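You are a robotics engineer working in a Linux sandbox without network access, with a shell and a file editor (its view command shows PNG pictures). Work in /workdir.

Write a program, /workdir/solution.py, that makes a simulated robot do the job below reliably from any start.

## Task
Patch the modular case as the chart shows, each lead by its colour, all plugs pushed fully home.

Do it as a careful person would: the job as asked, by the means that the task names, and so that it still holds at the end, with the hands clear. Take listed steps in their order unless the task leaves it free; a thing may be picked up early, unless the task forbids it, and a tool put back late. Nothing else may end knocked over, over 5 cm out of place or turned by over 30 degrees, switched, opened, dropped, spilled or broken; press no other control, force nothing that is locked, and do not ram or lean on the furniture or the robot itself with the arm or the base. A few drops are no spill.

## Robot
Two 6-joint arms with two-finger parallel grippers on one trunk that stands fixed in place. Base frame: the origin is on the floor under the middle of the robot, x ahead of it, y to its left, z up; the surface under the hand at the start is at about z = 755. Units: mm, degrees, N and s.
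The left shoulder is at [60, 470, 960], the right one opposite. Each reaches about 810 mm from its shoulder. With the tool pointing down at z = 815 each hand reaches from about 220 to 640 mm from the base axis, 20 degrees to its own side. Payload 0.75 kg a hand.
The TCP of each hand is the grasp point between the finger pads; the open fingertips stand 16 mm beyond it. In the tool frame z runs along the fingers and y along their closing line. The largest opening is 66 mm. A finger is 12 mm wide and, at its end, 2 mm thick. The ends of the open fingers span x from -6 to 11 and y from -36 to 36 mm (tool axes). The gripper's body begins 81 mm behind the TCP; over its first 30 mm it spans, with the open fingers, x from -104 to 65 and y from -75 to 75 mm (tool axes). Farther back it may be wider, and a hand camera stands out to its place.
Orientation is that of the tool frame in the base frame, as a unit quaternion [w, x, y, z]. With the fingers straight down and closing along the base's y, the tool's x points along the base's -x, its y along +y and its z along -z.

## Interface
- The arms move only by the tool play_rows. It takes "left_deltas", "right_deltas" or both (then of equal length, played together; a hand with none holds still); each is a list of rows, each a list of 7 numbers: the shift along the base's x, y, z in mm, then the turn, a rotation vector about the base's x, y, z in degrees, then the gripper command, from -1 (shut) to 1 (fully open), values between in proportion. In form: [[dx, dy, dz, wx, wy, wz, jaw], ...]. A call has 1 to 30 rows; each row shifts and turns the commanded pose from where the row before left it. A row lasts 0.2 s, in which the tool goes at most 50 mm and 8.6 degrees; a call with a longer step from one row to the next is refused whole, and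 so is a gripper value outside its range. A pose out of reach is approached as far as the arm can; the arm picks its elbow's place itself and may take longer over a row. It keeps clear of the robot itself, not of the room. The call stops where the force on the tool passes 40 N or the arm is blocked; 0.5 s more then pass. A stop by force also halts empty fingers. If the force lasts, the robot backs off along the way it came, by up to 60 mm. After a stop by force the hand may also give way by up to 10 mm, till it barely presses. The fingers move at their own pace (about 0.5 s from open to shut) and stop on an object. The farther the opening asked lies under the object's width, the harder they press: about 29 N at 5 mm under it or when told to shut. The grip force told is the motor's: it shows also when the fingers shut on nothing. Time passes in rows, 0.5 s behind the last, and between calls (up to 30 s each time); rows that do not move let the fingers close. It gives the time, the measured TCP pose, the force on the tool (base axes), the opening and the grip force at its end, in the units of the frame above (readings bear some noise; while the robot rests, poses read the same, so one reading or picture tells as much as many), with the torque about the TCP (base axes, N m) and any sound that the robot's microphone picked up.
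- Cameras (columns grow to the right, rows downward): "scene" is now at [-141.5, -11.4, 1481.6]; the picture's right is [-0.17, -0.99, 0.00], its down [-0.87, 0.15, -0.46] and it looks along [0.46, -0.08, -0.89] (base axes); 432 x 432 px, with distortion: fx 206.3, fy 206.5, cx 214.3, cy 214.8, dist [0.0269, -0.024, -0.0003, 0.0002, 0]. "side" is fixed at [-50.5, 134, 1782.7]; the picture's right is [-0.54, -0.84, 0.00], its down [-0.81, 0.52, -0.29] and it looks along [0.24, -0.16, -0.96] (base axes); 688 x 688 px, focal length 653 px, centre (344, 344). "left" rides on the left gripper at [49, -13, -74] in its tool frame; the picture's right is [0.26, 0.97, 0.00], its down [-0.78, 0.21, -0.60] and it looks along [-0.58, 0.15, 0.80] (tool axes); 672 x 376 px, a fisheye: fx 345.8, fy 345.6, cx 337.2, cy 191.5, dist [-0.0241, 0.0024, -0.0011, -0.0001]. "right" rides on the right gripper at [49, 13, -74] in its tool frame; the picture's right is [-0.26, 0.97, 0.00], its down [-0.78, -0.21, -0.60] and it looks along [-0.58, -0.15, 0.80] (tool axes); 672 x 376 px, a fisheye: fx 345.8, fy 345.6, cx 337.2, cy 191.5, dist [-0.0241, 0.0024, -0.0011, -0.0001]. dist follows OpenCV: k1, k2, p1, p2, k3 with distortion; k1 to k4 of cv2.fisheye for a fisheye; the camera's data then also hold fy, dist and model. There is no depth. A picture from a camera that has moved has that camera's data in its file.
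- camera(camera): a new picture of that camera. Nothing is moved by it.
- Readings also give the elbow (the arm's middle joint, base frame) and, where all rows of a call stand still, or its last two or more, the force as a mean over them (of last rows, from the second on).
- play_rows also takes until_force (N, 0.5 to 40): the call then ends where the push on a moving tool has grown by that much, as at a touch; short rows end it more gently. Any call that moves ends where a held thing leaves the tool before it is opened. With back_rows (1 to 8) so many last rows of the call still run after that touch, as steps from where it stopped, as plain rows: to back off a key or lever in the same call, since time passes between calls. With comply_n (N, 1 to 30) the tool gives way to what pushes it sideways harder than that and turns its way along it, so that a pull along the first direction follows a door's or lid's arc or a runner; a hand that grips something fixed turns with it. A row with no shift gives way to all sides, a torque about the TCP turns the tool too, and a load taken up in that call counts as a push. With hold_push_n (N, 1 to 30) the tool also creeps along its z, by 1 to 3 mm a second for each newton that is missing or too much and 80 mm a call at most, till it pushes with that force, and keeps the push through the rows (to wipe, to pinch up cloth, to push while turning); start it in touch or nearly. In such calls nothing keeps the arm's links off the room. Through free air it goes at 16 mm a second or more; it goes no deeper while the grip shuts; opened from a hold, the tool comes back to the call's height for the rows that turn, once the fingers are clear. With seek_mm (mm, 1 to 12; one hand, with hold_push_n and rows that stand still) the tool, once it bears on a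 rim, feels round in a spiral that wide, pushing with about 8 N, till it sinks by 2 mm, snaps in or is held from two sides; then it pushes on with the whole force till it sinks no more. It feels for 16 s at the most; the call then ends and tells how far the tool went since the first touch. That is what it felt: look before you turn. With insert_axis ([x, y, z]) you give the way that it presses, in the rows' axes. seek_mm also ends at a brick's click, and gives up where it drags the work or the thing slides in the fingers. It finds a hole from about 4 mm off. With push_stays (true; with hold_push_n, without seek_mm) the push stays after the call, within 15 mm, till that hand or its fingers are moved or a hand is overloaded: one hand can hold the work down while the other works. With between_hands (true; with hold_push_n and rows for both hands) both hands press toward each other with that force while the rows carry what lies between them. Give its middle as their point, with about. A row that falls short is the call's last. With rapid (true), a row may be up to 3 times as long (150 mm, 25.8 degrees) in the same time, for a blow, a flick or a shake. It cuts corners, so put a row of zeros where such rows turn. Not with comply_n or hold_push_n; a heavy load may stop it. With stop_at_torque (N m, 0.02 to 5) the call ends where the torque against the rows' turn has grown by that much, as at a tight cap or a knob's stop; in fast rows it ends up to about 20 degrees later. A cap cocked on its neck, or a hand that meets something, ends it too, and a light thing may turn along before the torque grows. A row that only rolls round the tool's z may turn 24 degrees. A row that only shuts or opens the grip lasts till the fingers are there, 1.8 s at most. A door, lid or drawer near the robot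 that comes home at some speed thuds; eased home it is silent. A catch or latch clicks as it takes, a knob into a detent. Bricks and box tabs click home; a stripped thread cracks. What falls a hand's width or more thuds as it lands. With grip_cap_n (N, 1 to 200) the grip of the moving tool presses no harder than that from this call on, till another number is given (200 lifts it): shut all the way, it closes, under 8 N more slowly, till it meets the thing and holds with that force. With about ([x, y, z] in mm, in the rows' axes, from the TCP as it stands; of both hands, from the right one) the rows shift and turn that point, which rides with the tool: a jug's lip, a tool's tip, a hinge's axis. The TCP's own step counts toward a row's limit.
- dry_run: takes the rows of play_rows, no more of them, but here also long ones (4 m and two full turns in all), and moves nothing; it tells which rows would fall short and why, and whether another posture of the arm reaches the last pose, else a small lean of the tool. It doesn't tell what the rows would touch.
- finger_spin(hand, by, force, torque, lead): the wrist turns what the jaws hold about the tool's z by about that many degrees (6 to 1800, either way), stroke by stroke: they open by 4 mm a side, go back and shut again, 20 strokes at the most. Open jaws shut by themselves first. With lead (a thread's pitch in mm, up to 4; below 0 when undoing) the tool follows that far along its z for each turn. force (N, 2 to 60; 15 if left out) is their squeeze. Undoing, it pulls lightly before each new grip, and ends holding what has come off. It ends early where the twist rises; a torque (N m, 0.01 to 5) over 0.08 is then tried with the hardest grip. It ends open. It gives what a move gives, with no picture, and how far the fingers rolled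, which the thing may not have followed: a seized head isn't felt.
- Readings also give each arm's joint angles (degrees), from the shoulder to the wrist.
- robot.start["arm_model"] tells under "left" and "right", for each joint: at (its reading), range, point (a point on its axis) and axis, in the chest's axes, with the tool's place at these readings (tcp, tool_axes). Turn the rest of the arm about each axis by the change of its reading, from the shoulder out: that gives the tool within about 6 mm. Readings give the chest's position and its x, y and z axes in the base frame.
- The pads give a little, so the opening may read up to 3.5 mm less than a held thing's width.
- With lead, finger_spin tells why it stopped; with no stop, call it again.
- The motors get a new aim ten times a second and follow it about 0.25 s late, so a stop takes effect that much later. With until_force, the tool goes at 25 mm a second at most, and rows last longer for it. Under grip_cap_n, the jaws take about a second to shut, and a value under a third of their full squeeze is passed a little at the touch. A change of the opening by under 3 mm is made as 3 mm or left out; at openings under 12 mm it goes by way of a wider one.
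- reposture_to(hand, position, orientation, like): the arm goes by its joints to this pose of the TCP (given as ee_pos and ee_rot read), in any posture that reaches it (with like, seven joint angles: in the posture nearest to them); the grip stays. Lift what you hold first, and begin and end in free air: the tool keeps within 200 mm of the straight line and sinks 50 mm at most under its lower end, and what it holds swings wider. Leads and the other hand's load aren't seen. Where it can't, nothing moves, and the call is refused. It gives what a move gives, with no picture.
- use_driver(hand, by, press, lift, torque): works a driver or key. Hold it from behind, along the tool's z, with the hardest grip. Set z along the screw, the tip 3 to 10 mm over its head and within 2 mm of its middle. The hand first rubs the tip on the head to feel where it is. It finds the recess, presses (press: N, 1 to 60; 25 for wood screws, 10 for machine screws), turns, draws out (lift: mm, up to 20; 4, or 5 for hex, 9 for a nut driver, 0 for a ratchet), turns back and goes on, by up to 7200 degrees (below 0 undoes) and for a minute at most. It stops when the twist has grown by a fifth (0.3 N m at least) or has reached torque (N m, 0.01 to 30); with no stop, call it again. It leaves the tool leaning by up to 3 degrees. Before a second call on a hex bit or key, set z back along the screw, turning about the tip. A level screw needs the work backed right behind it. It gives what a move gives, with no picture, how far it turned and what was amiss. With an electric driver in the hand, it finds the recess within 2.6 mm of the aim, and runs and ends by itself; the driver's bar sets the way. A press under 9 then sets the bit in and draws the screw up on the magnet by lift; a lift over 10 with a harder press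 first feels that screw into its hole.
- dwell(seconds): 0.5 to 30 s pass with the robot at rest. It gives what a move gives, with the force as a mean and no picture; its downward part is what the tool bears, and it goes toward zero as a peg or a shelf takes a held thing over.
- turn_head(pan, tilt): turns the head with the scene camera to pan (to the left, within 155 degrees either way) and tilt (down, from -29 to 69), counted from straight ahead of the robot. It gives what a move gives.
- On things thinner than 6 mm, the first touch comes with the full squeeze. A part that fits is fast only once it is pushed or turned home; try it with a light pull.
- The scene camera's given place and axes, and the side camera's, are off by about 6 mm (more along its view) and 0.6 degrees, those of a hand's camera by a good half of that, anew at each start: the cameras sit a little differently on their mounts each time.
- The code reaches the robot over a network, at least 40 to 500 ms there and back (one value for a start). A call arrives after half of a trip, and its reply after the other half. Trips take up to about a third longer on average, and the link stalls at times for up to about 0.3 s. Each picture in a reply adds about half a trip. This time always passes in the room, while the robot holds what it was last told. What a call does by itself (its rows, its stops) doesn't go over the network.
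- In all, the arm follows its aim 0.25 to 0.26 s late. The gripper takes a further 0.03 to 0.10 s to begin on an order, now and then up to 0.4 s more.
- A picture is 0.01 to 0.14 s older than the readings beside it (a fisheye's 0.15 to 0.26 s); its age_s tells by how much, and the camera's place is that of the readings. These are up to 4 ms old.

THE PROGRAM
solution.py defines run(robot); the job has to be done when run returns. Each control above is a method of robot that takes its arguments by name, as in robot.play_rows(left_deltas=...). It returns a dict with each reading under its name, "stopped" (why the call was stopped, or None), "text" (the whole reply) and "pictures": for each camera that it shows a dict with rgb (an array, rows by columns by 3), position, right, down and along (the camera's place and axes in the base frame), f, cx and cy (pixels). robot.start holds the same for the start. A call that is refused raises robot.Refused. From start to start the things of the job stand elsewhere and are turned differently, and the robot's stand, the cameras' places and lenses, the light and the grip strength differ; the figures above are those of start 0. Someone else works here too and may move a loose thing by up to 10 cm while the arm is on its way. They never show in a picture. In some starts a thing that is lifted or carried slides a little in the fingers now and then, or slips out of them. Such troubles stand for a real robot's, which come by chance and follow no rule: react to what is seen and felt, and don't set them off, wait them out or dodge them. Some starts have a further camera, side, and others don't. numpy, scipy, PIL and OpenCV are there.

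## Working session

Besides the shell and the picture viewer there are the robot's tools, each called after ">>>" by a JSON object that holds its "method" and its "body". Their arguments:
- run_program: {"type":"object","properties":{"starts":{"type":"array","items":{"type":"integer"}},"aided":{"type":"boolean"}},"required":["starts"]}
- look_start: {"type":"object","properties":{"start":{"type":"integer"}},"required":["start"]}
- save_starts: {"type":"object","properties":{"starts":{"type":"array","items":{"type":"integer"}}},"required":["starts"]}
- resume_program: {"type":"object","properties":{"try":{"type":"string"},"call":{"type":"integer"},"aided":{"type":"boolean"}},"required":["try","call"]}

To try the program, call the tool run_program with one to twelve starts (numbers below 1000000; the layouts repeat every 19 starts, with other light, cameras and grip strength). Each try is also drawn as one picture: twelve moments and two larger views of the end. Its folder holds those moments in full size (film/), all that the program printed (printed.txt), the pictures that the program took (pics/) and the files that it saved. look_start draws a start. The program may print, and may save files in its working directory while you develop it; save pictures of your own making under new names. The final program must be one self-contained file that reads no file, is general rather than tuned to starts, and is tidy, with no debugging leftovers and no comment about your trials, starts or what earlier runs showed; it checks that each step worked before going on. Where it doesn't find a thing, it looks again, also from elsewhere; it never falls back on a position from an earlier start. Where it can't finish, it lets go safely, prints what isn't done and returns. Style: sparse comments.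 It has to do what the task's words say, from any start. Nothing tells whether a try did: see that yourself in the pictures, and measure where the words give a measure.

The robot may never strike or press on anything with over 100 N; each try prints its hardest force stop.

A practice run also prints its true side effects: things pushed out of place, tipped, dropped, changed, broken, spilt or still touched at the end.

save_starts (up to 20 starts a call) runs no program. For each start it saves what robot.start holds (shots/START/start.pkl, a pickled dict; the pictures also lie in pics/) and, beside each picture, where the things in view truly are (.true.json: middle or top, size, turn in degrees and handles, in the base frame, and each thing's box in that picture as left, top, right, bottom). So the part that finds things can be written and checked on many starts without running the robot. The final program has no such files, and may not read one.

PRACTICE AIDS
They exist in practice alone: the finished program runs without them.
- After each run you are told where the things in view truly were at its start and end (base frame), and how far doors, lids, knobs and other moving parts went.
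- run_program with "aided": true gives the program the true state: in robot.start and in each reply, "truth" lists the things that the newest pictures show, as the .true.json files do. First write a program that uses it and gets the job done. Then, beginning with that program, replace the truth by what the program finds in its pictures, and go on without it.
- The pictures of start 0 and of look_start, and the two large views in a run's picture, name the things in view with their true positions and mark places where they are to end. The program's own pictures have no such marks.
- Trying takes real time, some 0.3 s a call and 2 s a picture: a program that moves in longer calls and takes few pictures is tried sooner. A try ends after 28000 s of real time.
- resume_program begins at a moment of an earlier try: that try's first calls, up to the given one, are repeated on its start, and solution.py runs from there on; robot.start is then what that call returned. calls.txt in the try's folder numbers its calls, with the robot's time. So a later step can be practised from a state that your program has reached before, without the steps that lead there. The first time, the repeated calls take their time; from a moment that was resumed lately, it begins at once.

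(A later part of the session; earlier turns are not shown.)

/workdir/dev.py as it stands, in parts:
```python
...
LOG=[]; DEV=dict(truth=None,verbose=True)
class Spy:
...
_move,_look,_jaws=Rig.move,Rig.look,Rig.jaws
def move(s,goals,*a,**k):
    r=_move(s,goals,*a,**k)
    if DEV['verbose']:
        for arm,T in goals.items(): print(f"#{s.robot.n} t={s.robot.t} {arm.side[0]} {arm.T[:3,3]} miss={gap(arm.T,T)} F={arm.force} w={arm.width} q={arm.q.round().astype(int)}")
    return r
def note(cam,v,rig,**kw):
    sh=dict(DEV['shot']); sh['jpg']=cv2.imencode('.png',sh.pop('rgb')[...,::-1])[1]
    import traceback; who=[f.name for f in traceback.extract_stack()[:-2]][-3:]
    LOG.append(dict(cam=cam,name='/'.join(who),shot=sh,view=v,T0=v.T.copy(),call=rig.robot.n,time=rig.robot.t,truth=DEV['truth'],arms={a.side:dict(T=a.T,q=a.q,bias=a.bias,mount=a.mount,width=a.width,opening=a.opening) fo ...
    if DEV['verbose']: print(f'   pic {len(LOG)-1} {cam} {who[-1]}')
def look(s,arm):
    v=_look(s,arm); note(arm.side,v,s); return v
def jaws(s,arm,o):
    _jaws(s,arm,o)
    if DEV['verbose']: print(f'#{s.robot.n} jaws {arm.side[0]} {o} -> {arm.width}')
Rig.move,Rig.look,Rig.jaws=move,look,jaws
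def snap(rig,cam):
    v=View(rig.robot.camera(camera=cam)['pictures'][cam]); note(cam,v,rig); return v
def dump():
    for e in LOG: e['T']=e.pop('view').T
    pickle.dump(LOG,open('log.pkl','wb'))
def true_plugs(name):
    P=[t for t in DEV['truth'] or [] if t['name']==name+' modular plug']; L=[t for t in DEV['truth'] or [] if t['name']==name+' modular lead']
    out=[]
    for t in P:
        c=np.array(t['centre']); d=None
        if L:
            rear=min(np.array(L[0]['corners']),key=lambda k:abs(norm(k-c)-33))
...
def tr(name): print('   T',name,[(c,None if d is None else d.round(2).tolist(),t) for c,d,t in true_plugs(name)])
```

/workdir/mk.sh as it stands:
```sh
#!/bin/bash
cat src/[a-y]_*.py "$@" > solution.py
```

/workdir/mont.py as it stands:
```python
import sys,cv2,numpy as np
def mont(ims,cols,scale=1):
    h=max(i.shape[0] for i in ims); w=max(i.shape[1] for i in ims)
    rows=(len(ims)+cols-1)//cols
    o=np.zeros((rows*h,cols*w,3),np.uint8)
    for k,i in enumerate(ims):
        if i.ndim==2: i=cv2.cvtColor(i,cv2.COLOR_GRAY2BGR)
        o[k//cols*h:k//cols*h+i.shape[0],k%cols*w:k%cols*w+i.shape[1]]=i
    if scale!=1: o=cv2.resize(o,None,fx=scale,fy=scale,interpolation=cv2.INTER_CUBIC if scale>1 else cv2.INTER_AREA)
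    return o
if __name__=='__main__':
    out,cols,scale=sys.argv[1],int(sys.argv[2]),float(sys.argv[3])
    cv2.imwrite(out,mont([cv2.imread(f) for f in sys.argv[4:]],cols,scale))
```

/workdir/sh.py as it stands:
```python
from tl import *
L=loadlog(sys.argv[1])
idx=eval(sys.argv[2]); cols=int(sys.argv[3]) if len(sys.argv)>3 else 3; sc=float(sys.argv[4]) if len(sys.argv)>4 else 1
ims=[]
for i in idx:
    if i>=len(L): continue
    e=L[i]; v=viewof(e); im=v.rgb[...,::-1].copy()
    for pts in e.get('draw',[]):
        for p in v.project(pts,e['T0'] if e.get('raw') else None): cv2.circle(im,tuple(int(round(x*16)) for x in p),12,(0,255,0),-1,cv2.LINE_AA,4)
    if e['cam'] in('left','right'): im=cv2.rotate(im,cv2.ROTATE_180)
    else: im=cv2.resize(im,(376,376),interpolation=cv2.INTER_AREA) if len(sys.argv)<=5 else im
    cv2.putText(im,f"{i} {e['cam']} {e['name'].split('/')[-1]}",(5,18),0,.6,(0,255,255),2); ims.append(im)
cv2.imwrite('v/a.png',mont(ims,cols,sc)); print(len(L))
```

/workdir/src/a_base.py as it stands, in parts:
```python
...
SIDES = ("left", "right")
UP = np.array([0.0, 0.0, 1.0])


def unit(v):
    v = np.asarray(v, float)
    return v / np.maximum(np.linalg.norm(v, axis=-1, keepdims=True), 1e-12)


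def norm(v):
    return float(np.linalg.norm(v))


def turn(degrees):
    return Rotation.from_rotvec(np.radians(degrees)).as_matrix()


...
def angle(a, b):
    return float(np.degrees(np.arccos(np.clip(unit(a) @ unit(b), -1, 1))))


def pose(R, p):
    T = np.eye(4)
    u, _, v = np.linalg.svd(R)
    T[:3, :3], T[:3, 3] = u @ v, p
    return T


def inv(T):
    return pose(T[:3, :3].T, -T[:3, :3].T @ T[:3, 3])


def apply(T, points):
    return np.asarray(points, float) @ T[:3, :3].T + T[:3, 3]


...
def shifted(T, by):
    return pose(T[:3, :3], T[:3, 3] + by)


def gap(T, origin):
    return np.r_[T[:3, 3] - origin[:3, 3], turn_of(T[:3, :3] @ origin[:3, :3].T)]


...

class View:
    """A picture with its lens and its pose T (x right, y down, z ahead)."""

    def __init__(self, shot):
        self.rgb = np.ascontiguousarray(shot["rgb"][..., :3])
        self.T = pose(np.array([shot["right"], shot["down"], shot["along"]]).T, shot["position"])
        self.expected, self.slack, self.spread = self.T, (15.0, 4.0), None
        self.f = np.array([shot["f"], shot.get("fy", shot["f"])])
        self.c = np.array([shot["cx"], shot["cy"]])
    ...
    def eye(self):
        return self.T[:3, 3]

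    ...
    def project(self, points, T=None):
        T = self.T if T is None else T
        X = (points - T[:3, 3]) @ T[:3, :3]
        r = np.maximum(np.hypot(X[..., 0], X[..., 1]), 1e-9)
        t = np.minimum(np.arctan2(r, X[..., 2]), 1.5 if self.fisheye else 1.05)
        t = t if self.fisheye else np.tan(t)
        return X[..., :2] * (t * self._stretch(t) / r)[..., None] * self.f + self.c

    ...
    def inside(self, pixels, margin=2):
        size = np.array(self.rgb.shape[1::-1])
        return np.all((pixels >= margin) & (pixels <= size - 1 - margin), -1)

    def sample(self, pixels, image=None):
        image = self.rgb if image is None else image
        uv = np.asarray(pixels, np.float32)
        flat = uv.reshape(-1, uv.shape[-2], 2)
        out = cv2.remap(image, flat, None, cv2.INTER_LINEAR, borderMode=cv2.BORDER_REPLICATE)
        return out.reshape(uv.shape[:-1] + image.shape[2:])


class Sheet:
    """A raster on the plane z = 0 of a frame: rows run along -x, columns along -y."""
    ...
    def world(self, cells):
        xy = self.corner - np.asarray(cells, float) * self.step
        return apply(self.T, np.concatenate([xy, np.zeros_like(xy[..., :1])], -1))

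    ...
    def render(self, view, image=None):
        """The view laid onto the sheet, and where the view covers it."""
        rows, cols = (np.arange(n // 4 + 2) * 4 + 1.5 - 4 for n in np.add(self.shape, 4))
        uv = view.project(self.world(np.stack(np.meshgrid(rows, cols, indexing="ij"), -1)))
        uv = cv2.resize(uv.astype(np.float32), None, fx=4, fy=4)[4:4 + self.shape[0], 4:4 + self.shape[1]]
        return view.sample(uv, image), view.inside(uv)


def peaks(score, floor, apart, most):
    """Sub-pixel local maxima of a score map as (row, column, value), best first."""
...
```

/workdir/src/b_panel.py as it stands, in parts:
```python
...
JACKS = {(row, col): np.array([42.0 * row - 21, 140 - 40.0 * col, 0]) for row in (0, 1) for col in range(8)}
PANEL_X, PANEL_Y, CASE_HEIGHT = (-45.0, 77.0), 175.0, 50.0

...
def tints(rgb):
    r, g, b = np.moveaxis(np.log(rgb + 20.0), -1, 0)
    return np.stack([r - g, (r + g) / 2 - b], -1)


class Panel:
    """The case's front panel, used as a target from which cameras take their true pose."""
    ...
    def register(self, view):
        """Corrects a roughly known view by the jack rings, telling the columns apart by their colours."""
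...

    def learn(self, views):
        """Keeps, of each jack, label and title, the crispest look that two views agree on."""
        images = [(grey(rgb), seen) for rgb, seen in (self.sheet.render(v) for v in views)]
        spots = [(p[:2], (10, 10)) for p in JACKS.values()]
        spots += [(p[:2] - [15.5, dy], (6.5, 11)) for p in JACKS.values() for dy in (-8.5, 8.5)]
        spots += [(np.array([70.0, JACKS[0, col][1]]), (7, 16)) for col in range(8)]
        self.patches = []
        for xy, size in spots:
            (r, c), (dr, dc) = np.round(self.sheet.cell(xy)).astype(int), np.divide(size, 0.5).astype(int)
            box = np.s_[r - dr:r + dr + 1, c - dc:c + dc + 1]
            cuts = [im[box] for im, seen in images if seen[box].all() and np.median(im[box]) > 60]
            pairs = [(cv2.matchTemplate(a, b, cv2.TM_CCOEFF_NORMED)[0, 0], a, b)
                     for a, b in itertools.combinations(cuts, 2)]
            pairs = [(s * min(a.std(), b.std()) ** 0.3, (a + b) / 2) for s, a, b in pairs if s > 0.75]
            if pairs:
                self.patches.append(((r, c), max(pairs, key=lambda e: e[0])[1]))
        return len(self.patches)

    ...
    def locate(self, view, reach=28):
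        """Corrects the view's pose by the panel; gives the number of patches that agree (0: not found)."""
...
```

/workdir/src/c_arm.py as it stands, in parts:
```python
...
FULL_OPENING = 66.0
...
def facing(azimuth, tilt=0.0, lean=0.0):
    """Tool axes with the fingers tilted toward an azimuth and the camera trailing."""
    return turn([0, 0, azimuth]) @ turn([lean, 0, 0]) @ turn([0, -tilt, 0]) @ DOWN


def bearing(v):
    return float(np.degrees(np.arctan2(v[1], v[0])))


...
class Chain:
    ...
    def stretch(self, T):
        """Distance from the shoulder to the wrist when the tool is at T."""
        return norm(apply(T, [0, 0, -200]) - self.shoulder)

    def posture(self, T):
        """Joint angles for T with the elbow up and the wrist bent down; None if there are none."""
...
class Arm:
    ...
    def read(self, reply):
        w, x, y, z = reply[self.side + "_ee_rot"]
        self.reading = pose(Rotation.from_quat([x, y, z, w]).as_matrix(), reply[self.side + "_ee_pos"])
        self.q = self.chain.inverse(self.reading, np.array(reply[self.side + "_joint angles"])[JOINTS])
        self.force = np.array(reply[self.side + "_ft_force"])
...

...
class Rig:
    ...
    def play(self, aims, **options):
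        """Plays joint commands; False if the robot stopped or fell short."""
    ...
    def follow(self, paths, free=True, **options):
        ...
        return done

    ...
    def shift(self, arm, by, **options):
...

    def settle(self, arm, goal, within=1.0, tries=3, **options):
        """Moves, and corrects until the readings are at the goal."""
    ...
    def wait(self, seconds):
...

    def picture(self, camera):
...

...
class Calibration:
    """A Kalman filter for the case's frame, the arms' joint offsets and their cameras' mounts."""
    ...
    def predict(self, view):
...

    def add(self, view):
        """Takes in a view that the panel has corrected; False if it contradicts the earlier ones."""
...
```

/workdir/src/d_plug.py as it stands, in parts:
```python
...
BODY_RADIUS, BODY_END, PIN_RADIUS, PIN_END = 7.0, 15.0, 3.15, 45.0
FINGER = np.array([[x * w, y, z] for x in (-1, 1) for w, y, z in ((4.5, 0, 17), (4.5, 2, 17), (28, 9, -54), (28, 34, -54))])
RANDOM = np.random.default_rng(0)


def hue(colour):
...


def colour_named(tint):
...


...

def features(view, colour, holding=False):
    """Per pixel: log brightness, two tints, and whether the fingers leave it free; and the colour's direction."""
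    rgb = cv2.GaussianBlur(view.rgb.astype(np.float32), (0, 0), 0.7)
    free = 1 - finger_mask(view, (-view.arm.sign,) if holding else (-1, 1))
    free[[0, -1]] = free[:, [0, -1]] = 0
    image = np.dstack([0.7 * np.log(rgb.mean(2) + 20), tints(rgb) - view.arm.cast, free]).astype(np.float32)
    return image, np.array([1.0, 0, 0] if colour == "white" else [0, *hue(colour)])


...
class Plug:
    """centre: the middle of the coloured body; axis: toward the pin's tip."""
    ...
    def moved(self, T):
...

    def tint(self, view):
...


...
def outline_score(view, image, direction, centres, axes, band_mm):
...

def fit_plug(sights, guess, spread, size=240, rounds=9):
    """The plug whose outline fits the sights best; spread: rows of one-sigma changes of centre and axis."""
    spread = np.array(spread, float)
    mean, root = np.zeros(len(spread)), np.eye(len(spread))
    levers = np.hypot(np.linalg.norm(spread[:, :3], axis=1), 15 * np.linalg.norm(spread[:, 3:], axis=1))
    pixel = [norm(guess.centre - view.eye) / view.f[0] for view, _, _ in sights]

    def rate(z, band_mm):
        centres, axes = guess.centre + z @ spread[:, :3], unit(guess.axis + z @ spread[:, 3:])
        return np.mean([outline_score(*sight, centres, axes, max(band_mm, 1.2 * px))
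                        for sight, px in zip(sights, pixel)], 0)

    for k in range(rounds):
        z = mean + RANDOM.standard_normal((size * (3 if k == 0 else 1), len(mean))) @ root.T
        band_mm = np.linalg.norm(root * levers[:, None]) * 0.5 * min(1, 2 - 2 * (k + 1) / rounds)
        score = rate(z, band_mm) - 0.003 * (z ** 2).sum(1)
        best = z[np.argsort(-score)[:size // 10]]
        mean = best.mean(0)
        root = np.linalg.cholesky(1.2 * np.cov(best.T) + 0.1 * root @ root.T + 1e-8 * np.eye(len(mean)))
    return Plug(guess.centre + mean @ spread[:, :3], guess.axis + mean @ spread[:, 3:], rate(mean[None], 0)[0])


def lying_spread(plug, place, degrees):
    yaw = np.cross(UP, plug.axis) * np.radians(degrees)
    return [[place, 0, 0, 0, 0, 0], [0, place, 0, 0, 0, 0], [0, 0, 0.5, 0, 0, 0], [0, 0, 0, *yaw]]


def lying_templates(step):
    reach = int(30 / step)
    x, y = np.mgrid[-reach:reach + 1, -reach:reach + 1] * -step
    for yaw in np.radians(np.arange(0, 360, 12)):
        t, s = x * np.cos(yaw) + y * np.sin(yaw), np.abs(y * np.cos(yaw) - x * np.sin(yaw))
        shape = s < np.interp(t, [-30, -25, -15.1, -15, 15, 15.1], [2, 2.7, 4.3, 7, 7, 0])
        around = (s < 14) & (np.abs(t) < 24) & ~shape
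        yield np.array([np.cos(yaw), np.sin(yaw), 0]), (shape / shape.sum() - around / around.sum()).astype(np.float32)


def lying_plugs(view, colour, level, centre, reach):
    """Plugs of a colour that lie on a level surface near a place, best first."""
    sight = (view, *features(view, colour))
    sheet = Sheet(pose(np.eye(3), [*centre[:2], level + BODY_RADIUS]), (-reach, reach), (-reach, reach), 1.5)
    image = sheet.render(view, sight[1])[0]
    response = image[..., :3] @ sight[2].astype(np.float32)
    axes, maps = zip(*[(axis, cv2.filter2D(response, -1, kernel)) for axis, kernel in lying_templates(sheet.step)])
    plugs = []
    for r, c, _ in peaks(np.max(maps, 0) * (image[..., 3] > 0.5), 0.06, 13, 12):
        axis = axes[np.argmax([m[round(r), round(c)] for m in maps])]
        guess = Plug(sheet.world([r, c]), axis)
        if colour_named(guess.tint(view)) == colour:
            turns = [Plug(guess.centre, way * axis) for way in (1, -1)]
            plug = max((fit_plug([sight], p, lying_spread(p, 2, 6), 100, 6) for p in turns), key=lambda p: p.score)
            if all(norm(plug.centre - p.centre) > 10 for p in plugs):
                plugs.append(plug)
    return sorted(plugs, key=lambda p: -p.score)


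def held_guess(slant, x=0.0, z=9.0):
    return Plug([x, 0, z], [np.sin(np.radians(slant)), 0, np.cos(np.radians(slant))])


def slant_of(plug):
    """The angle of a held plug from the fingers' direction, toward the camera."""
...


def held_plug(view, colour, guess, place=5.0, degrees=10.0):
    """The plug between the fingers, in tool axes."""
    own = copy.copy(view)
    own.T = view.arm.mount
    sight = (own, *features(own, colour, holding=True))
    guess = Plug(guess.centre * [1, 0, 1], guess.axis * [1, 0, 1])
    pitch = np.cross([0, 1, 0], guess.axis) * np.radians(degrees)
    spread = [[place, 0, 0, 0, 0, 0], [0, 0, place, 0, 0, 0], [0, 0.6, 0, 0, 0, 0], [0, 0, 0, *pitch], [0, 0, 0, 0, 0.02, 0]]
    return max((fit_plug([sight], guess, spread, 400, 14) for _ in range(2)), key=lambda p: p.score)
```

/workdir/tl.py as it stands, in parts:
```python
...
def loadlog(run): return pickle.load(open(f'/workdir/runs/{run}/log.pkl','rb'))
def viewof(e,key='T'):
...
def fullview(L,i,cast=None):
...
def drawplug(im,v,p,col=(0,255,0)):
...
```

View /workdir/v/a.png

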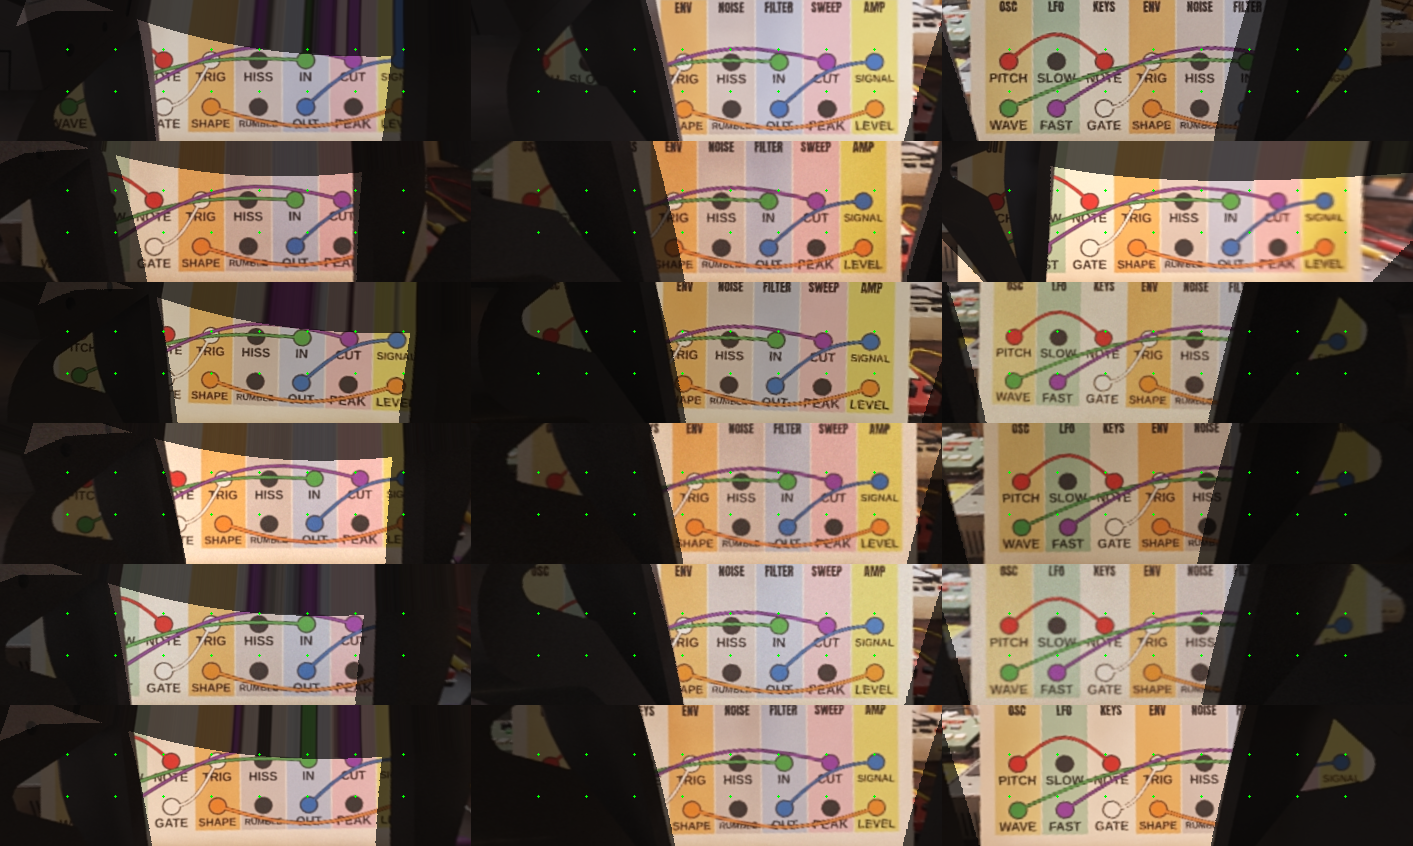

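```bash
cd /workdir; python - <<'E'
s=open('src/a_base.py').read()
s=s.replace('''class View:''','''def search(rate, levers, first, size, seeds=1, rounds=9):
    """Cross-entropy search for the z (unit normal prior) with the best rate(z, tolerance in mm)."""
    count = len(levers)
    z = RANDOM.standard_normal((first, count))
    z = z[np.argsort(0.003 * (z ** 2).sum(1) - rate(z, norm(levers) / 2))]
    results = []
    while len(results) < seeds and len(z):
        mean, root = z[0], np.eye(count) * 0.6
        z = z[np.linalg.norm(z - mean, axis=1) > 1.2]
        for k in range(1, rounds + 1):
            tries = mean + RANDOM.standard_normal((size, count)) @ root.T
            tolerance = norm(root * levers[:, None]) * min(0.4, 1 - k / rounds)
            best = tries[np.argsort(0.003 * (tries ** 2).sum(1) - rate(tries, tolerance))[:size // 10]]
            root = np.linalg.cholesky((best - mean).T @ (best - mean) / len(best) + 0.08 * root @ root.T)
            mean = best.mean(0)
        results.append((float(rate(mean[None], 0)[0]), mean))
    return max(results, key=lambda result: result[0])


class View:''')
s=s.replace('''UP = np.array([0.0, 0.0, 1.0])
''','''UP = np.array([0.0, 0.0, 1.0])
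RANDOM = np.random.default_rng(0)
''')
open('src/a_base.py','w').write(s)
s=open('src/d_plug.py').read()
s=s.replace("RANDOM = np.random.default_rng(0)\n","")
a=s.index('def fit_plug'); b=s.index('def lying_spread')
s=s[:a]+'''def fit_plug(sights, guess, spread, **effort):
    """The plug whose outline fits the sights best; spread: rows of one-sigma changes of centre and axis."""
    spread = np.array(spread, float)
    levers = np.hypot(np.linalg.norm(spread[:, :3], axis=1), 15 * np.linalg.norm(spread[:, 3:], axis=1))
    pixel = [norm(guess.centre - view.eye) / view.f[0] for view, _, _ in sights]

    def rate(z, tolerance):
        centres, axes = guess.centre + z @ spread[:, :3], unit(guess.axis + z @ spread[:, 3:])
        return np.mean([outline_score(*sight, centres, axes, max(tolerance, 1.2 * px))
                        for sight, px in zip(sights, pixel)], 0)

    score, z = search(rate, levers, **effort)
    return Plug(guess.centre + z @ spread[:, :3], guess.axis + z @ spread[:, 3:], score)


'''+s[b:]
s=s.replace("fit_plug([sight], p, lying_spread(p, 2, 6), 100, 6) for p in turns), key=lambda p: p.score)","fit_plug([sight], p, lying_spread(p, 2, 6), first=200, size=100, rounds=5) for p in turns),\n                       key=lambda p: p.score)")
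s=s.replace("    return max((fit_plug([sight], guess, spread, 400, 14) for _ in range(2)), key=lambda p: p.score)","    return fit_plug([sight], guess, spread, first=3000, size=250, seeds=4, rounds=12)")
s=s.replace('''def features(view, colour, holding=False):
    """Per pixel: log brightness, two tints, and whether the fingers leave it free; and the colour's direction."""''','''def features(view, holding=False):
    """Per pixel: log brightness, two tints, and whether the fingers leave it free."""''')
s=s.replace('''    image = np.dstack([0.7 * np.log(rgb.mean(2) + 20), tints(rgb) - view.arm.cast, free]).astype(np.float32)
    return image, np.array([1.0, 0, 0] if colour == "white" else [0, *hue(colour)])
''','''    return np.dstack([0.7 * np.log(rgb.mean(2) + 20), tints(rgb) - view.arm.cast, free]).astype(np.float32)


def sight_of(view, colour, holding=False):
    """A view, its features, and the direction among them in which the colour stands out."""
    return view, features(view, holding), np.array([1.0, 0, 0] if colour == "white" else [0, *hue(colour)])
''')
s=s.replace("(view, *features(view, colour))","sight_of(view, colour)").replace("(own, *features(own, colour, holding=True))","sight_of(own, colour, holding=True)")
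open('src/d_plug.py','w').write(s)
s=open('src/b_panel.py').read()
s=s.replace("(-45.0, 77.0), 175.0, 50.0","(-45.0, 77.0), 175.0, 51.0")
s=s.replace('''    def learn(self, views):''','''    def cast(self, views):
        """The panel's mean tint in these views, glare and print left out."""
        points = apply(self.T, [[x, JACKS[0, col][1], 0] for x in (0, 42, -40) for col in range(8)])
        pixels = [view.project(points) for view in views]
        rgb = np.array([view.sample(uv[None])[0] * view.inside(uv)[:, None] for view, uv in zip(views, pixels)], float)
        rgb = rgb.reshape(-1, 8, 3)
        plain = (rgb.max(2) < 245) & (rgb.min(2) > 80)
        return np.mean([np.median(tints(rgb[plain[:, col], col]), 0) for col in range(8) if plain[:, col].any()], 0)

    def learn(self, views):''')
open('src/b_panel.py','w').write(s)
E
cat > src/e_chart.py <<'E'


# The chart's frame: origin amid its two rows of dots, x up the sheet, y to the left, z toward the reader.
DOTS = {(row, col): np.array([47.0 * (row - 0.5), 47.5 * (3.5 - col), 0]) for row, col in JACKS}
DOT_RADIUS = 9.2
CHART_BEHIND_CASE = pose(turn([0, -68, 0]), [130, 0, 56])
CHART_HALF_WIDTH, CHART_TOP = 212.0, 180.0


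def fit_chart(sights, case):
    guess = case @ CHART_BEHIND_CASE
    dots = np.array(list(DOTS.values()))
    sights = sorted(sights, key=lambda s: -s[0].sample(s[0].project(apply(guess, dots))[None], s[1])[..., 3].sum())
    sights = [s for arm in {s[0].arm for s in sights} for s in [s for s in sights if s[0].arm is arm][:3]]
    around = np.radians(np.arange(22.5, 360, 45))
    ring = np.stack([np.cos(around), np.sin(around), 0 * around], 1)
    spread = np.array([7, 12, 8, 2.0, 1.5, 0.7])

    def rate(z, tolerance):
        steps, band_mm = z * spread, np.clip(tolerance, 1.2, 5)
        rims = [(dots[:, None] + ring * (DOT_RADIUS + k * band_mm)).reshape(-1, 3) for k in (-1, 1)]
        rims = [apply(guess, rim @ turn(steps[:, 3:]).transpose(0, 2, 1) + steps[:, None, :3]) for rim in rims]
        scores = []
        for view, image in sights:
            inner, outer = (view.sample(view.project(rim), image) for rim in rims)
            strong, seen = np.linalg.norm((inner - outer)[..., :3], axis=-1), inner[..., 3] * outer[..., 3]
            scores.append((seen * strong / (strong + 0.2)).sum(1) / (seen.sum(1) + 10))
        return np.mean(scores, 0)

    step = search(rate, spread * [1, 1, 0.5, 0.5, 0.3, 1], first=2500, size=120, seeds=2, rounds=10)[1] * spread
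    return guess @ pose(turn(step[3:]), step[:3])


def read_chart(views, case):
    """The chart's frame, and the jacks whose dots bear each colour."""
    sights = [(view, features(view)) for view in views]
    chart = fit_chart(sights, case)

    def median_look(points):
        looks = np.concatenate([view.sample(view.project(apply(chart, points))[None], image)[0] for view, image in sights])
        looks = looks[looks[:, 3] > 0.99]
        return np.median(looks[:, :3], 0) if len(looks) >= len(points) else np.full(3, np.nan)

    disc = np.array([[x, y, 0] for x in range(-6, 7, 2) for y in range(-6, 7, 2) if np.hypot(x, y) < 7])
    paper = {key: median_look(dot + np.array([[x, y, 0] for x in (0, 8, 14) for y in (-17, -14, 14, 17)]))
             for key, dot in DOTS.items()}
    cast = np.nanmean(list(paper.values()), 0)[1:]
    marked = {}
    for key, dot in DOTS.items():
        look = median_look(dot + disc)
        if np.isfinite(look + paper[key]).all():
            colour = colour_named(look[1:] - cast)
            if colour != "white" or look[0] > paper[key][0] - 0.25:
                marked.setdefault(colour, []).append(key)
            if DEBUG: print(key, colour, look - [paper[key][0], *cast], round(norm(look[1:] - cast), 2), round(bearing(look[1:] - cast)))
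    return chart, marked
DEBUG=False
E
cat > t11.py <<'E'
from tl import *
import tl
for s in (0,7,10,12,14,18):
    L=loadlog(f'011_start{s}'); C=L[0]['case']; P=Panel(C,viewof(L[0])); V=[]
    for side in SIDES:
        W=[fullview(L,i) for i,e in enumerate(L) if e['cam']==side][:-3]; W[-1].arm.cast=P.cast(W)
        for v in W: v.arm=W[-1].arm
        V+=W
    tl.DEBUG=s in(12,)
    t0=time.time(); T,m=read_chart(V,C); print(s,gap(T,C@CHART_BEHIND_CASE),m,round(time.time()-t0,1))
E
python t11.py
```

```text
0 [ 3.93  0.42 -2.04 -0.15  0.34 -0.21] {'green': [(0, 0), (1, 5)], 'purple': [(0, 1), (1, 6)], 'white': [(0, 2), (1, 3)], 'orange': [(0, 3), (0, 7)], 'blue': [(0, 5), (1, 7)], 'red': [(1, 0), (1, 2)]} 0.7
7 [ 6.66 11.81 -2.34 -0.21  0.22 -0.31] {'green': [(0, 0), (1, 5)], 'purple': [(0, 1), (1, 6)], 'white': [(0, 2), (1, 3)], 'orange': [(0, 3), (0, 7)], 'blue': [(0, 5), (1, 7)], 'red': [(1, 0), (1, 2)]} 0.6
10 [16.89  3.38 -2.22 -0.09  0.11 -2.87] {'green': [(0, 0), (1, 5)], 'purple': [(0, 1), (1, 6)], 'white': [(0, 2), (1, 3)], 'orange': [(0, 3), (0, 7)], 'blue': [(0, 5), (1, 7)], 'red': [(1, 0), (1, 2)]} 0.6
(0, 0) green [-0.33 -0.53  0.11] 0.54 169
(0, 1) purple [-0.15  0.46 -0.52] 0.69 -49
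(0, 2) white [-0.   -0.04 -0.15] 0.15 -106
(0, 3) orange [-0.11  0.39  0.69] 0.8 61
(0, 4) white [-0.64  0.   -0.16] 0.16 -89
(0, 5) blue [-0.31 -0.39 -0.79] 0.88 -116
(0, 6) white [-0.63  0.01 -0.15] 0.15 -86
(0, 7) orange [-0.17  0.38  0.67] 0.77 61
(1, 0) red [-0.28  0.89  0.36] 0.96 22
(1, 1) white [-0.54 -0.   -0.15] 0.15 -91
(1, 2) red [-0.38  0.89  0.34] 0.95 21
(1, 3) white [-0.01 -0.06 -0.15] 0.16 -110
(1, 4) white [-0.44 -0.14 -0.09] 0.16 -147
(1, 5) green [-0.16 -0.56  0.1 ] 0.57 170
(1, 6) purple [-0.3   0.47 -0.56] 0.73 -50
(1, 7) blue [-0.27 -0.35 -0.72] 0.8 -116
12 [13.44 -9.16 -2.38 -0.03  0.49  0.15] {'green': [(0, 0), (1, 5)], 'purple': [(0, 1), (1, 6)], 'white': [(0, 2), (1, 3)], 'orange': [(0, 3), (0, 7)], 'blue': [(0, 5), (1, 7)], 'red': [(1, 0), (1, 2)]} 0.6
14 [ 3.95  0.36 -1.85 -0.26  0.37 -0.3 ] {'green': [(0, 0), (1, 5)], 'purple': [(0, 1), (1, 6)], 'white': [(0, 2), (1, 3)], 'orange': [(0, 3), (0, 7)], 'blue': [(0, 5), (1, 7)], 'red': [(1, 0), (1, 2)]} 0.6
18 [14.02 -6.18 -2.11 -0.03  0.07  0.89] {'green': [(0, 0), (1, 5)], 'purple': [(0, 1), (1, 6)], 'white': [(0, 2), (1, 3)], 'orange': [(0, 3), (0, 7)], 'blue': [(0, 5), (1, 7)], 'red': [(1, 0), (1, 2)]} 0.6
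```

```bash
cd /workdir; python - <<'E'
s=open('src/e_chart.py').read()
s=s.replace("[130, 0, 56]","[138, 0, 54]").replace("spread = np.array([7, 12, 8, 2.0, 1.5, 0.7])","spread = np.array([6, 12, 9, 2.3, 1.2, 0.9])")
s=''.join(l for l in s.splitlines(True) if 'DEBUG' not in l)
open('src/e_chart.py','w').write(s)
s=open('src/d_plug.py').read()
a=s.index('def lying_templates'); b=s.index('def held_guess')
s=s[:a]+'''def hanging_spread(plug, eye, across, depth, height, degrees):
    away = unit((plug.centre - eye) * [1, 1, 0])
    side, tip = np.cross(UP, away), np.radians(degrees)
    return [[*(side * across), 0, 0, 0], [*(unit(plug.centre - eye) * depth), 0, 0, 0], [0, 0, height, 0, 0, 0],
            [0, 0, 0, *(side * tip)], [0, 0, 0, *(away * tip)]]


def plug_template(yaw, step):
    reach = int(30 / step)
    x, y = np.mgrid[-reach:reach + 1, -reach:reach + 1] * -step
    t, s = x * np.cos(yaw) + y * np.sin(yaw), np.abs(y * np.cos(yaw) - x * np.sin(yaw))
    shape = s < np.interp(t, [-30, -25, -15.1, -15, 15, 15.1], [2, 2.7, 4.3, 7, 7, 0])
    around = (s < 14) & (np.abs(t) < 24) & ~shape
    return (shape / shape.sum() - around / around.sum()).astype(np.float32)


def plug_guesses(sight, colour, frame, reach, yaws):
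    """Places in a frame's xy plane where the picture shows a plug-sized patch of the colour."""
    view, image, direction = sight
    sheet, yaws = Sheet(frame, (-reach, reach), (-reach, reach), 1.5), np.radians(yaws)
    image = sheet.render(view, image)[0]
    response = image[..., :3] @ direction.astype(np.float32)
    maps = np.array([cv2.filter2D(response, -1, plug_template(yaw, sheet.step)) for yaw in yaws])
    for r, c, _ in peaks(maps.max(0) * (image[..., 3] > 0.5), 0.04, 13, 12):
        yaw = yaws[maps[:, round(r), round(c)].argmax()]
        guess = Plug(sheet.world([r, c]), frame[:3, :2] @ [np.cos(yaw), np.sin(yaw)])
        if colour_named(guess.tint(view)) == colour:
            yield guess


def lying_plugs(view, colour, level, centre, reach):
    """Plugs of a colour that lie on a level surface near a place, best first."""
    sight, plugs = sight_of(view, colour), []
    frame = pose(np.eye(3), [*centre[:2], level + BODY_RADIUS])
    for guess in plug_guesses(sight, colour, frame, reach, range(0, 360, 12)):
        ways = [Plug(guess.centre, way * guess.axis) for way in (1, -1)]
        plug = best_of(fit_plug([sight], p, lying_spread(p, 2, 6), first=200, size=100, rounds=6) for p in ways)
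        if plug.score > FOUND and all(norm(plug.centre - p.centre) > 10 for p in plugs):
            plugs.append(plug)
    return sorted(plugs, key=lambda p: -p.score)


def hanging_plug(view, colour, centre, reach):
    sight = sight_of(view, colour)
    toward = unit((view.eye - centre) * [1, 1, 0])
    frame = pose(np.array([UP, np.cross(toward, UP), toward]).T, centre)
    guesses = itertools.islice(plug_guesses(sight, colour, frame, reach, range(156, 205, 8)), 4)
    return best_of(fit_plug([sight], p, hanging_spread(p, view.eye, 2, 15, 3, 5), first=600, size=150) for p in guesses)


def best_of(plugs):
    return max(plugs, key=lambda p: p.score, default=Plug(np.zeros(3), -UP))


'''+s[b:]
s=s.replace("FINGER = np","FOUND = 0.52\nFINGER = np")
open('src/d_plug.py','w').write(s)
E
cat > src/f_site.py <<'E'


DESK_HEIGHT = 755.0
PLATFORM_EDGE, PLATFORM_TOP, PLATFORM_UNDERSIDE = 177.0, 833.0, 773.0


def box_points(x, y, z, step=12):
    axes = [np.linspace(low, high, max(2, int((high - low) / step) + 1)) for low, high in (x, y, z)]
    points = np.stack(np.meshgrid(*axes), -1).reshape(-1, 3)
    return points[((points == points.min(0)) | (points == points.max(0))).any(1)]


def box_distance(points, x, y, z):
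    low, high = np.array([x, y, z]).T
    over = np.maximum(low - points, points - high)
    return np.linalg.norm(np.maximum(over, 0), axis=1) + np.minimum(over.max(1), 0)


HAND_BODY = np.r_[box_points((-29, 21), (-75, 75), (-145, -81)), box_points((-104, -45), (-25, 25), (-150, -105)),
                  box_points((-38, 38), (-38, 38), (-240, -145), 25)]
CAMERA_BODY = box_points((-15, 16), (-14, 14), (-14, 13))
FINGER_BODY = np.linspace(FINGER[[0, 1, 4, 5]], FINGER[[2, 3, 6, 7]], 9).reshape(-1, 3)


def hand_points(arm, T, opening):
    finger = FINGER_BODY + [0, opening / 2, 0]
    return apply(T, np.r_[finger, finger * [1, -1, 1], CAMERA_BODY + arm.mount[:3, 3], HAND_BODY])


class Site:
    """What stands around the hands: desk, platform, case, chart and the plugs already seated."""

    def __init__(self, panel):
        self.panel, self.chart = panel, panel.T @ CHART_BEHIND_CASE
        self.seated = {}

    @property
    def desk(self):
        return self.panel.T[2, 3] - CASE_HEIGHT

    def at(self, x, y, z):
        return apply(self.panel.T, [x, y, z])

    def local(self, point):
        return apply(inv(self.panel.T), point)

    def clearance(self, points, but=None):
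        """Distance of the points from everything but the surface that they work on."""
        local = self.local(points)
        gaps = [box_distance(points, (-400, PLATFORM_EDGE), (-700, 700), (PLATFORM_UNDERSIDE, PLATFORM_TOP)),
                box_distance(local, (PANEL_X[0], PANEL_X[1] + 10), (-PANEL_Y, PANEL_Y), (-CASE_HEIGHT, 3)),
                box_distance(apply(inv(self.chart), points), (-130, CHART_TOP), (-CHART_HALF_WIDTH, CHART_HALF_WIDTH), (-40, 0)),
                points[:, 2] - self.desk]
        gaps = [g[2 * len(FINGER_BODY):] for g in gaps] + [g[:2 * len(FINGER_BODY)] + 12 for g in gaps]
        for key in self.seated.keys() - {but}:
            off = local - JACKS[key]
            gaps.append(np.hypot(np.hypot(off[:, 0], off[:, 1]), np.maximum(off[:, 2] - 42, 0)) - BODY_RADIUS + 6)
        return min(g.min() for g in gaps)

    def merit(self, arm, T, opening, but=None):
        """How much room there is at a pose, for the hand and in the joints; below 0 if there is none."""
        q = arm.chain.posture(T)
        if q is None:
            return -100.0
        return min(self.clearance(hand_points(arm, T, opening), but), (590 - arm.chain.stretch(T)) * 0.6,
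                   q[4] - 8, 165 - abs(q[5]), 20)
E
cat > src/g_job.py <<'E'


PICK_TILT, CARRY_SLANT = -25.0, 26.0
HANG_HEIGHT = 1165.0
GRIP_AT = np.array([0.0, 0.0, 9.0])


class Setback(Exception):
    """A step did not work; the state of the job says how to go on."""


def gripping(R, point):
    return pose(R, point - R @ GRIP_AT)


def upright(plug, azimuth):
    """Tool axes that point the held plug straight down."""
    R = facing(azimuth, slant_of(plug))
    return turn(np.degrees(np.cross(R @ plug.axis, -UP))) @ R


class Job:
    def __init__(self, robot):
        self.rig = Rig(robot)
        self.arms = self.rig.arms
        self.held = {}
        self.loose = {}

    # Getting to know the place

    def parked(self, arm):
        return pose(facing(-arm.sign * 40, 10), [230, arm.sign * 330, 1050])

    def park(self, *arms):
        self.rig.move({arm: self.parked(arm) for arm in arms})

    def find_case(self):
        for head in (None, (0, 60), (25, 55), (-25, 55), (0, 45)):
            if head:
                self.rig.robot.turn_head(pan=head[0], tilt=head[1])
                self.rig.resting = False
            view = self.rig.picture("scene")
            score, T = find_case(view, DESK_HEIGHT + CASE_HEIGHT)
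            if score > 0.68:
                return Panel(T, view)
        raise Setback("the case was not found")

    def panel_vantage(self, arm, azimuth, tilt, y, height):
        R = facing(arm.sign * azimuth, tilt)
        sight = R @ unit([-0.42, 0, 0.9])
        for y in range(y, y + 200, 20):
            T = pose(R, self.site.at(5, arm.sign * y, 0) + sight * height / sight[2] - R @ [49, 0, -74])
            T[2, 3] = max(T[2, 3], self.panel.T[2, 3] + 80)
            if self.site.merit(arm, T, FULL_OPENING) > 6:
                return T
        return None

    def calibrate(self, arm, views):
        """Shows the panel to the arm's camera from many postures."""
        used = 0
        for vantage in ((0, -5, 0, 220), (0, -20, 80, 190), (0, 15, 60, 190), (-70, 28, 30, 160), (-80, 0, 0, 170),
                        (-80, -20, 60, 180), (-45, -10, 60, 190), (45, -25, 80, 170), (90, -25, 90, 170)):
            T = self.panel_vantage(arm, *vantage)
            if T is None:
                continue
            self.rig.move({arm: T})
            view = self.rig.look(arm)
            views.append(view)
            if self.panel.register(view) or used and self.panel.locate(view, 8) >= 12:
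                used += self.calibration.add(view)
            if used >= 3:
                self.learn_panel(views)
        arm.cast = self.panel.cast([view for view in views if view.arm is arm])
        return used

    def learn_panel(self, views):
        for view in views:
            self.calibration.predict(view)
        self.panel.learn([view for view in views if self.panel.register(view)][:9])

    def prepare(self):
        self.park(*self.arms)
        self.panel = self.find_case()
        self.site, self.calibration = Site(self.panel), Calibration(self.panel, self.arms)
        views = []
        for arm in sorted(self.arms, key=lambda arm: norm(arm.chain.shoulder - self.panel.T[:3, 3])):
            if self.calibrate(arm, views) < 4:
                raise Setback("the panel was not seen well enough")
            self.park(arm)
        for view in views:
            self.calibration.predict(view)
        self.site.chart, marked = read_chart(views, self.panel.T)
        return marked

    # Picking a plug up

    def survey(self, arm, colours):
        spot = self.site.at(45, arm.sign * 280, 0)
        self.rig.move({arm: pose(facing(arm.sign * 90, PICK_TILT), self.site.at(50, arm.sign * 310, 125))})
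        view = self.rig.look(arm)
        for colour in colours:
            plugs = lying_plugs(view, colour, self.site.desk, spot, 200)
            if plugs:
                self.loose[colour] = plugs[:2]

    def pick_pose(self, plug):
        return gripping(facing(bearing(plug.axis) + 180, PICK_TILT), plug.centre - 3 * plug.axis)

    def pick(self, arm, colour, plug):
        rig = self.rig
        arm.opening = 28
        rig.move({arm: shifted(self.pick_pose(plug), UP * 110)})
        for height, reach in ((60, 40), (22, 15)):
            rig.settle(arm, shifted(self.pick_pose(plug), UP * height), within=4)
            found = lying_plugs(rig.look(arm), colour, plug.centre[2] - BODY_RADIUS, plug.centre, reach)
            found = [p for p in found if norm(p.centre - plug.centre) < 15]
            if not found:
                rig.shift(arm, UP * 100)
                raise Setback("the plug is no longer where it was seen")
            plug = found[0]
        T = self.pick_pose(plug)
        rig.settle(arm, shifted(T, -5 * T[:3, 2]), within=1.5, speed=10)
        rig.play({arm: [arm.aim] * 8}, hold_push_n=3)
        self.note("touch", gap(arm.T, T))
        rig.shift(arm, UP * 1.5)
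        rig.jaws(arm, 0)
        guess = plug.moved(inv(arm.T))
        rig.shift(arm, UP * 45, speed=15)
        self.measure(arm, colour, guess)

    def measure(self, arm, colour, guess=None, place=3.0, degrees=6.0):
        """Finds how the plug sits in the fingers; gives the view."""
        view = self.rig.look(arm)
        plug = held_plug(view, colour, guess or self.held[arm], place, degrees)
        if plug.score < 0.45:
            plug = best_of([plug, held_plug(view, colour, held_guess(45), 8, 18)])
        self.note("held", arm, colour, plug, view)
        if arm.width < 10.5 or plug.score < 0.35:
            self.held.pop(arm, None)
            raise Setback("the plug is not in the fingers")
        self.held[arm] = plug
        return view

    def pivot(self, arm, colour):
        """Swings the plug toward the fingers' direction by leaning its pin on the case's cheek."""
        rig, out, extra = self.rig, self.panel.T[:3, 1] * arm.sign, 0.0
        for _ in range(3):
            plug = self.held[arm]
            start = slant_of(plug)
            if start < CARRY_SLANT + 6:
                return
            hinge = plug.centre + plug.axis * ((GRIP_AT - plug.centre) @ plug.axis)
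            length = norm(plug.tip - hinge) - PIN_RADIUS
            ball = self.site.at(45, arm.sign * (PANEL_Y + PIN_RADIUS - extra), -24)

            def leaning(share, back=0.0):
                tilt = min(start - CARRY_SLANT, 15) * (1 - share)
                swing = np.radians(start + (CARRY_SLANT - start) * share - tilt)
                R = facing(bearing(out), tilt)
                return pose(R, ball + (length * np.sin(swing) + back) * out + length * np.cos(swing) * UP - R @ hinge)

            rig.move({arm: shifted(leaning(0, 20), UP * 15)}, speed=20)
            rig.settle(arm, leaning(0, 5), within=2, speed=10)
            rig.follow({arm: [leaning(share) for share in np.linspace(0, 1, 10)]}, free=False)
            self.note("pivot", gap(arm.T, leaning(1)), arm.force)
            rig.shift(arm, out * 25 + UP * 15, speed=12)
            axis = held_guess(CARRY_SLANT).axis
            self.measure(arm, colour, Plug(hinge + axis * (plug.centre - hinge) @ np.outer(plug.axis, axis).T @ np.eye(3) * 0, axis), 4, 10)
            extra += np.clip(0.7 * (slant_of(self.held[arm]) - CARRY_SLANT), 0, 6)

    # Taking the hanging end

    def station(self, holder):
        return np.array([min(135, self.panel.T[0, 3] - 175), holder.sign * 50, HANG_HEIGHT])

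    def hang(self, holder, over):
        rig, s = self.rig, holder.sign
        station = self.station(holder)
        rig.move({holder: pose(facing(s * 90, 0), [*over[:2], 900])}, speed=20)
        rig.move({holder: pose(facing(s * 60, 0), [*over[:2], HANG_HEIGHT])}, speed=25, eased=True)
        taker = rig.other(holder)
        taker.opening = FULL_OPENING
        rig.move({holder: pose(facing(-s * 20, 15), [station[0], s * 230, HANG_HEIGHT]),
                  taker: pose(facing(s * 80, 28), [station[0] - 10, -s * 130, 960])}, eased=True)
        rig.move({holder: pose(facing(-s * 80, 25), station)}, eased=True)

    def take_hanging(self, taker, colour, side):
        rig, holder = self.rig, self.rig.other(taker)
        ahead = unit(holder.T[:3, 2] * [1, 1, 0])
        centre = holder.T[:3, 3] + 55 * ahead - 268 * UP
        plug = None
        for _ in range(12):
            before, plug = plug, hanging_plug(rig.look(taker), colour, centre, 70)
            self.note("hanging", taker, colour, plug)
            if before and min(plug.score, before.score) > 0.45 and norm((plug.centre - before.centre) * [1, 0.2, 1]) < 1.5:
                break
            rig.wait(0.9)
        else:
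            raise Setback("the hanging plug was not seen at rest")
        azimuth = -taker.sign * 80
        across = turn(UP * azimuth)[:, 1] * side
        R = facing(azimuth, 28, 9 * side)

        def grasp(plug, back=0.0, aside=13.0):
            return shifted(gripping(R, plug.centre - 2 * plug.axis), -across * aside - unit(R[:, 2] * [1, 1, 0]) * back)

        sights = []
        for back, aside in ((70, 35), (45, -5)):
            rig.move({taker: grasp(plug, back, aside)}, speed=15)
            view = rig.look(taker)
            sights.append(sight_of(view, colour))
            plug = fit_plug(sights, plug, hanging_spread(plug, view.eye, 4, 8, 3, 4), first=1500, size=200, seeds=2)
            self.note("near", taker, colour, plug)
        rig.move({taker: grasp(plug, 25)}, speed=10)
        rig.settle(taker, grasp(plug), within=1.5, speed=6)
        view = rig.look(taker)
        plug = fit_plug([sight_of(view, colour)], plug, hanging_spread(plug, view.eye, 4, 4, 2, 3), first=1500, size=200, seeds=2)
        self.note("there", taker, colour, plug, plug.moved(inv(taker.T)).centre)
        rig.jaws(taker, 0)
        guess = plug.moved(inv(taker.T))
        if taker.width < 10.5:
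            raise Setback("the hanging plug was missed")
        x = self.station(holder)[0] + 10
        rig.move({arm: pose(facing(-arm.sign * 70, 26), [x, arm.sign * 90, 960]) for arm in self.arms}, speed=15)
        self.measure(taker, colour, guess, 4, 8)
        self.measure(holder, colour)

    # Plugging in

    def over_jack(self, arm, key, azimuth, height, plug=None):
        plug = plug or self.held[arm]
        R = upright(plug, azimuth)
        return pose(R, self.panel.jack(key) + UP * height - R @ plug.tip)

    def approach(self, arm, key, plug=None):
        """The best azimuth for plugging a jack, and its merit."""
        def merit(azimuth):
            room = self.site.merit(arm, self.over_jack(arm, key, azimuth, -29, plug), 26, key)
            return room - abs(azimuth + arm.sign * 70) / 20 * (room > 0) * min(1, room / 10)
        return max((merit(azimuth), azimuth) for azimuth in -arm.sign * np.arange(10, 125, 10))[::-1]

    def insert(self, arm, colour, key):
        rig = self.rig
        azimuth, merit = self.approach(arm, key)
        self.note("insert", arm.side, key, azimuth, merit)
        other, goals = rig.other(arm), {arm: self.over_jack(arm, key, azimuth, 100)}
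        if other in self.held:
            jack = self.panel.jack(key)
            goals[other] = pose(facing(-other.sign * 65, 26), [self.panel.T[0, 3] - 125, jack[1] + other.sign * 150, 915])
        rig.move(goals, speed=20)
        drift = np.zeros(3)
        for height in (25, 6, 6):
            rig.settle(arm, shifted(self.over_jack(arm, key, azimuth, height), -drift), speed=12)
            view = self.measure(arm, colour, place=2, degrees=3)
            view.slack = (1.5, 0.3)
            count = self.panel.locate(view, 5)
            tip = apply(arm.T, self.held[arm].tip)
            drift = apply(view.T @ inv(view.expected), tip) - tip
            miss = tip + drift - self.panel.jack(key)
            self.note("aim", count, drift, miss, colour)
            if height < 10 and norm(miss[:2]) < 0.7:
                break
        rig.play({arm: [arm.aim] * 10}, hold_push_n=22, seek_mm=4, insert_axis=[0, 0, -1])
        self.note("pushed", apply(arm.T, self.held[arm].tip) + drift - self.panel.jack(key), arm.force, colour)
        rig.look(arm)
        rig.shift(arm, UP * 0.5)
        rig.jaws(arm, 26)
        del self.held[arm]
        self.site.seated[key] = colour
        rig.shift(arm, -arm.T[:3, 2] * 45, speed=10)
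        rig.look(arm)
        rig.shift(arm, -arm.T[:3, 2] * 110, speed=20)
        self.park(arm)

    def patch(self, colour, keys):
        arm = min(self.arms, key=lambda arm: norm(arm.chain.shoulder - self.loose[colour][0].centre))
        other = self.rig.other(arm)
        jack = dict(zip(self.arms, sorted(keys, key=lambda key: key[1])))
        self.survey(arm, [colour])
        plug = max(self.loose[colour], key=lambda p: self.site.merit(arm, self.pick_pose(p), 28))
        rest = [p for p in self.loose[colour] if p is not plug]
        self.pick(arm, colour, plug)
        self.pivot(arm, colour)
        leg = np.sign(np.cross(plug.axis, rest[0].centre - plug.centre)[2]) if rest else 1
        self.note("leg", leg)
        self.hang(arm, (rest or [plug])[0].centre + [0, arm.sign * 50, 0])
        self.take_hanging(other, colour, leg * self.flip)
        for arm in (other, arm):
            self.insert(arm, colour, jack[arm])
E
python - <<'E'
s=open('/workdir/src/g_job.py').read()
s=s.replace("Plug(hinge + axis * (plug.centre - hinge) @ np.outer(plug.axis, axis).T @ np.eye(3) * 0, axis)","Plug(hinge + axis * ((plug.centre - hinge) @ plug.axis), axis)")
open('/workdir/src/g_job.py','w').write(s)
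s=open('/workdir/dev.py').read()
s=s.replace('''def look(s,arm):
    v=_look(s,arm); note(arm.side,v,s); return v
''','''def look(s,arm):
    v=_look(s,arm); note(arm.side,v,s); return v
def fmt(p): return f'[{p.score:.2f} c={p.centre} ax={p.axis.round(2).tolist()}]'
def vs_truth(p,colour):
    P=true_plugs(colour)
    if not P: return ''
    c,d,tilt=min(P,key=lambda k:norm(k[0]-p.centre)); return f'| T err={p.centre+10*p.axis-c} tilt {angle(p.axis,-UP):.1f}/{tilt}'+('' if d is None else f' dir {angle(d,p.axis):.1f}')
def jnote(s,what,*a):
    head=f'#{s.rig.robot.n} t={s.rig.robot.t} p{len(LOG)-1} {what}'
    if what=='held':
        arm,colour,p,v=a; w=p.moved(arm.T); LOG[-1]['plug']=(w.centre,w.axis); LOG[-1]['colour']=colour; LOG[-1]['inhand']=(p.centre,p.axis)
        print(head,arm.side[0],f'{p.score:.2f} slant {slant_of(p):.1f} c={p.centre} tip={p.tip} w={arm.width}',vs_truth(w,colour))
    elif what in('hanging','near','there'):
        arm,colour,p=a[:3]; LOG[-1]['plug']=(p.centre,p.axis); LOG[-1]['colour']=colour; print(head,fmt(p),vs_truth(p,colour),*a[3:])
    else: print(head,*a)
Job.note=jnote
''')
s=s.replace("width=a.width,opening=a.opening)","width=a.width,opening=a.opening,cast=getattr(a,'cast',None))")
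s=s.replace("    if DEV['verbose']: print(f'   pic","    if 0: print(f'   pic")
open('/workdir/dev.py','w').write(s)
s=open('/workdir/sh.py').read()
s=s.replace("    if e['cam'] in('left','right'): im=cv2.rotate","    if 'plug' in e: v.T=e['T0']; drawplug(im,v,Plug(*e['plug']))\n    if e['cam'] in('left','right'): im=cv2.rotate")
open('/workdir/sh.py','w').write(s)
E
cat > e11.py <<'E'
def run(robot):
    t0=time.time(); DEV['verbose']=False; j=Job(Spy(robot))
    try: main(j)
    except Setback as e: print('SETBACK',e)
    finally: dump(); print('wall',time.time()-t0)
def main(j):
    marked=j.prepare(); print(marked,j.panel.T[:3,3]); j.flip=1
    for a in j.arms: j.survey(a,marked); j.park(a)
    print({c:[fmt(p) for p in P] for c,P in j.loose.items()})
    z=int(j.rig.robot.start['left_ee_pos'][2]+.5)
    for c in (['red','white'] if z==1092 else ['white','green']):
        j.patch(c,marked[c]); snap(j.rig,'scene'); tr(c)
E
./mk.sh dev.py e11.py; python -c "import solution"
```

```text
(no output)
```

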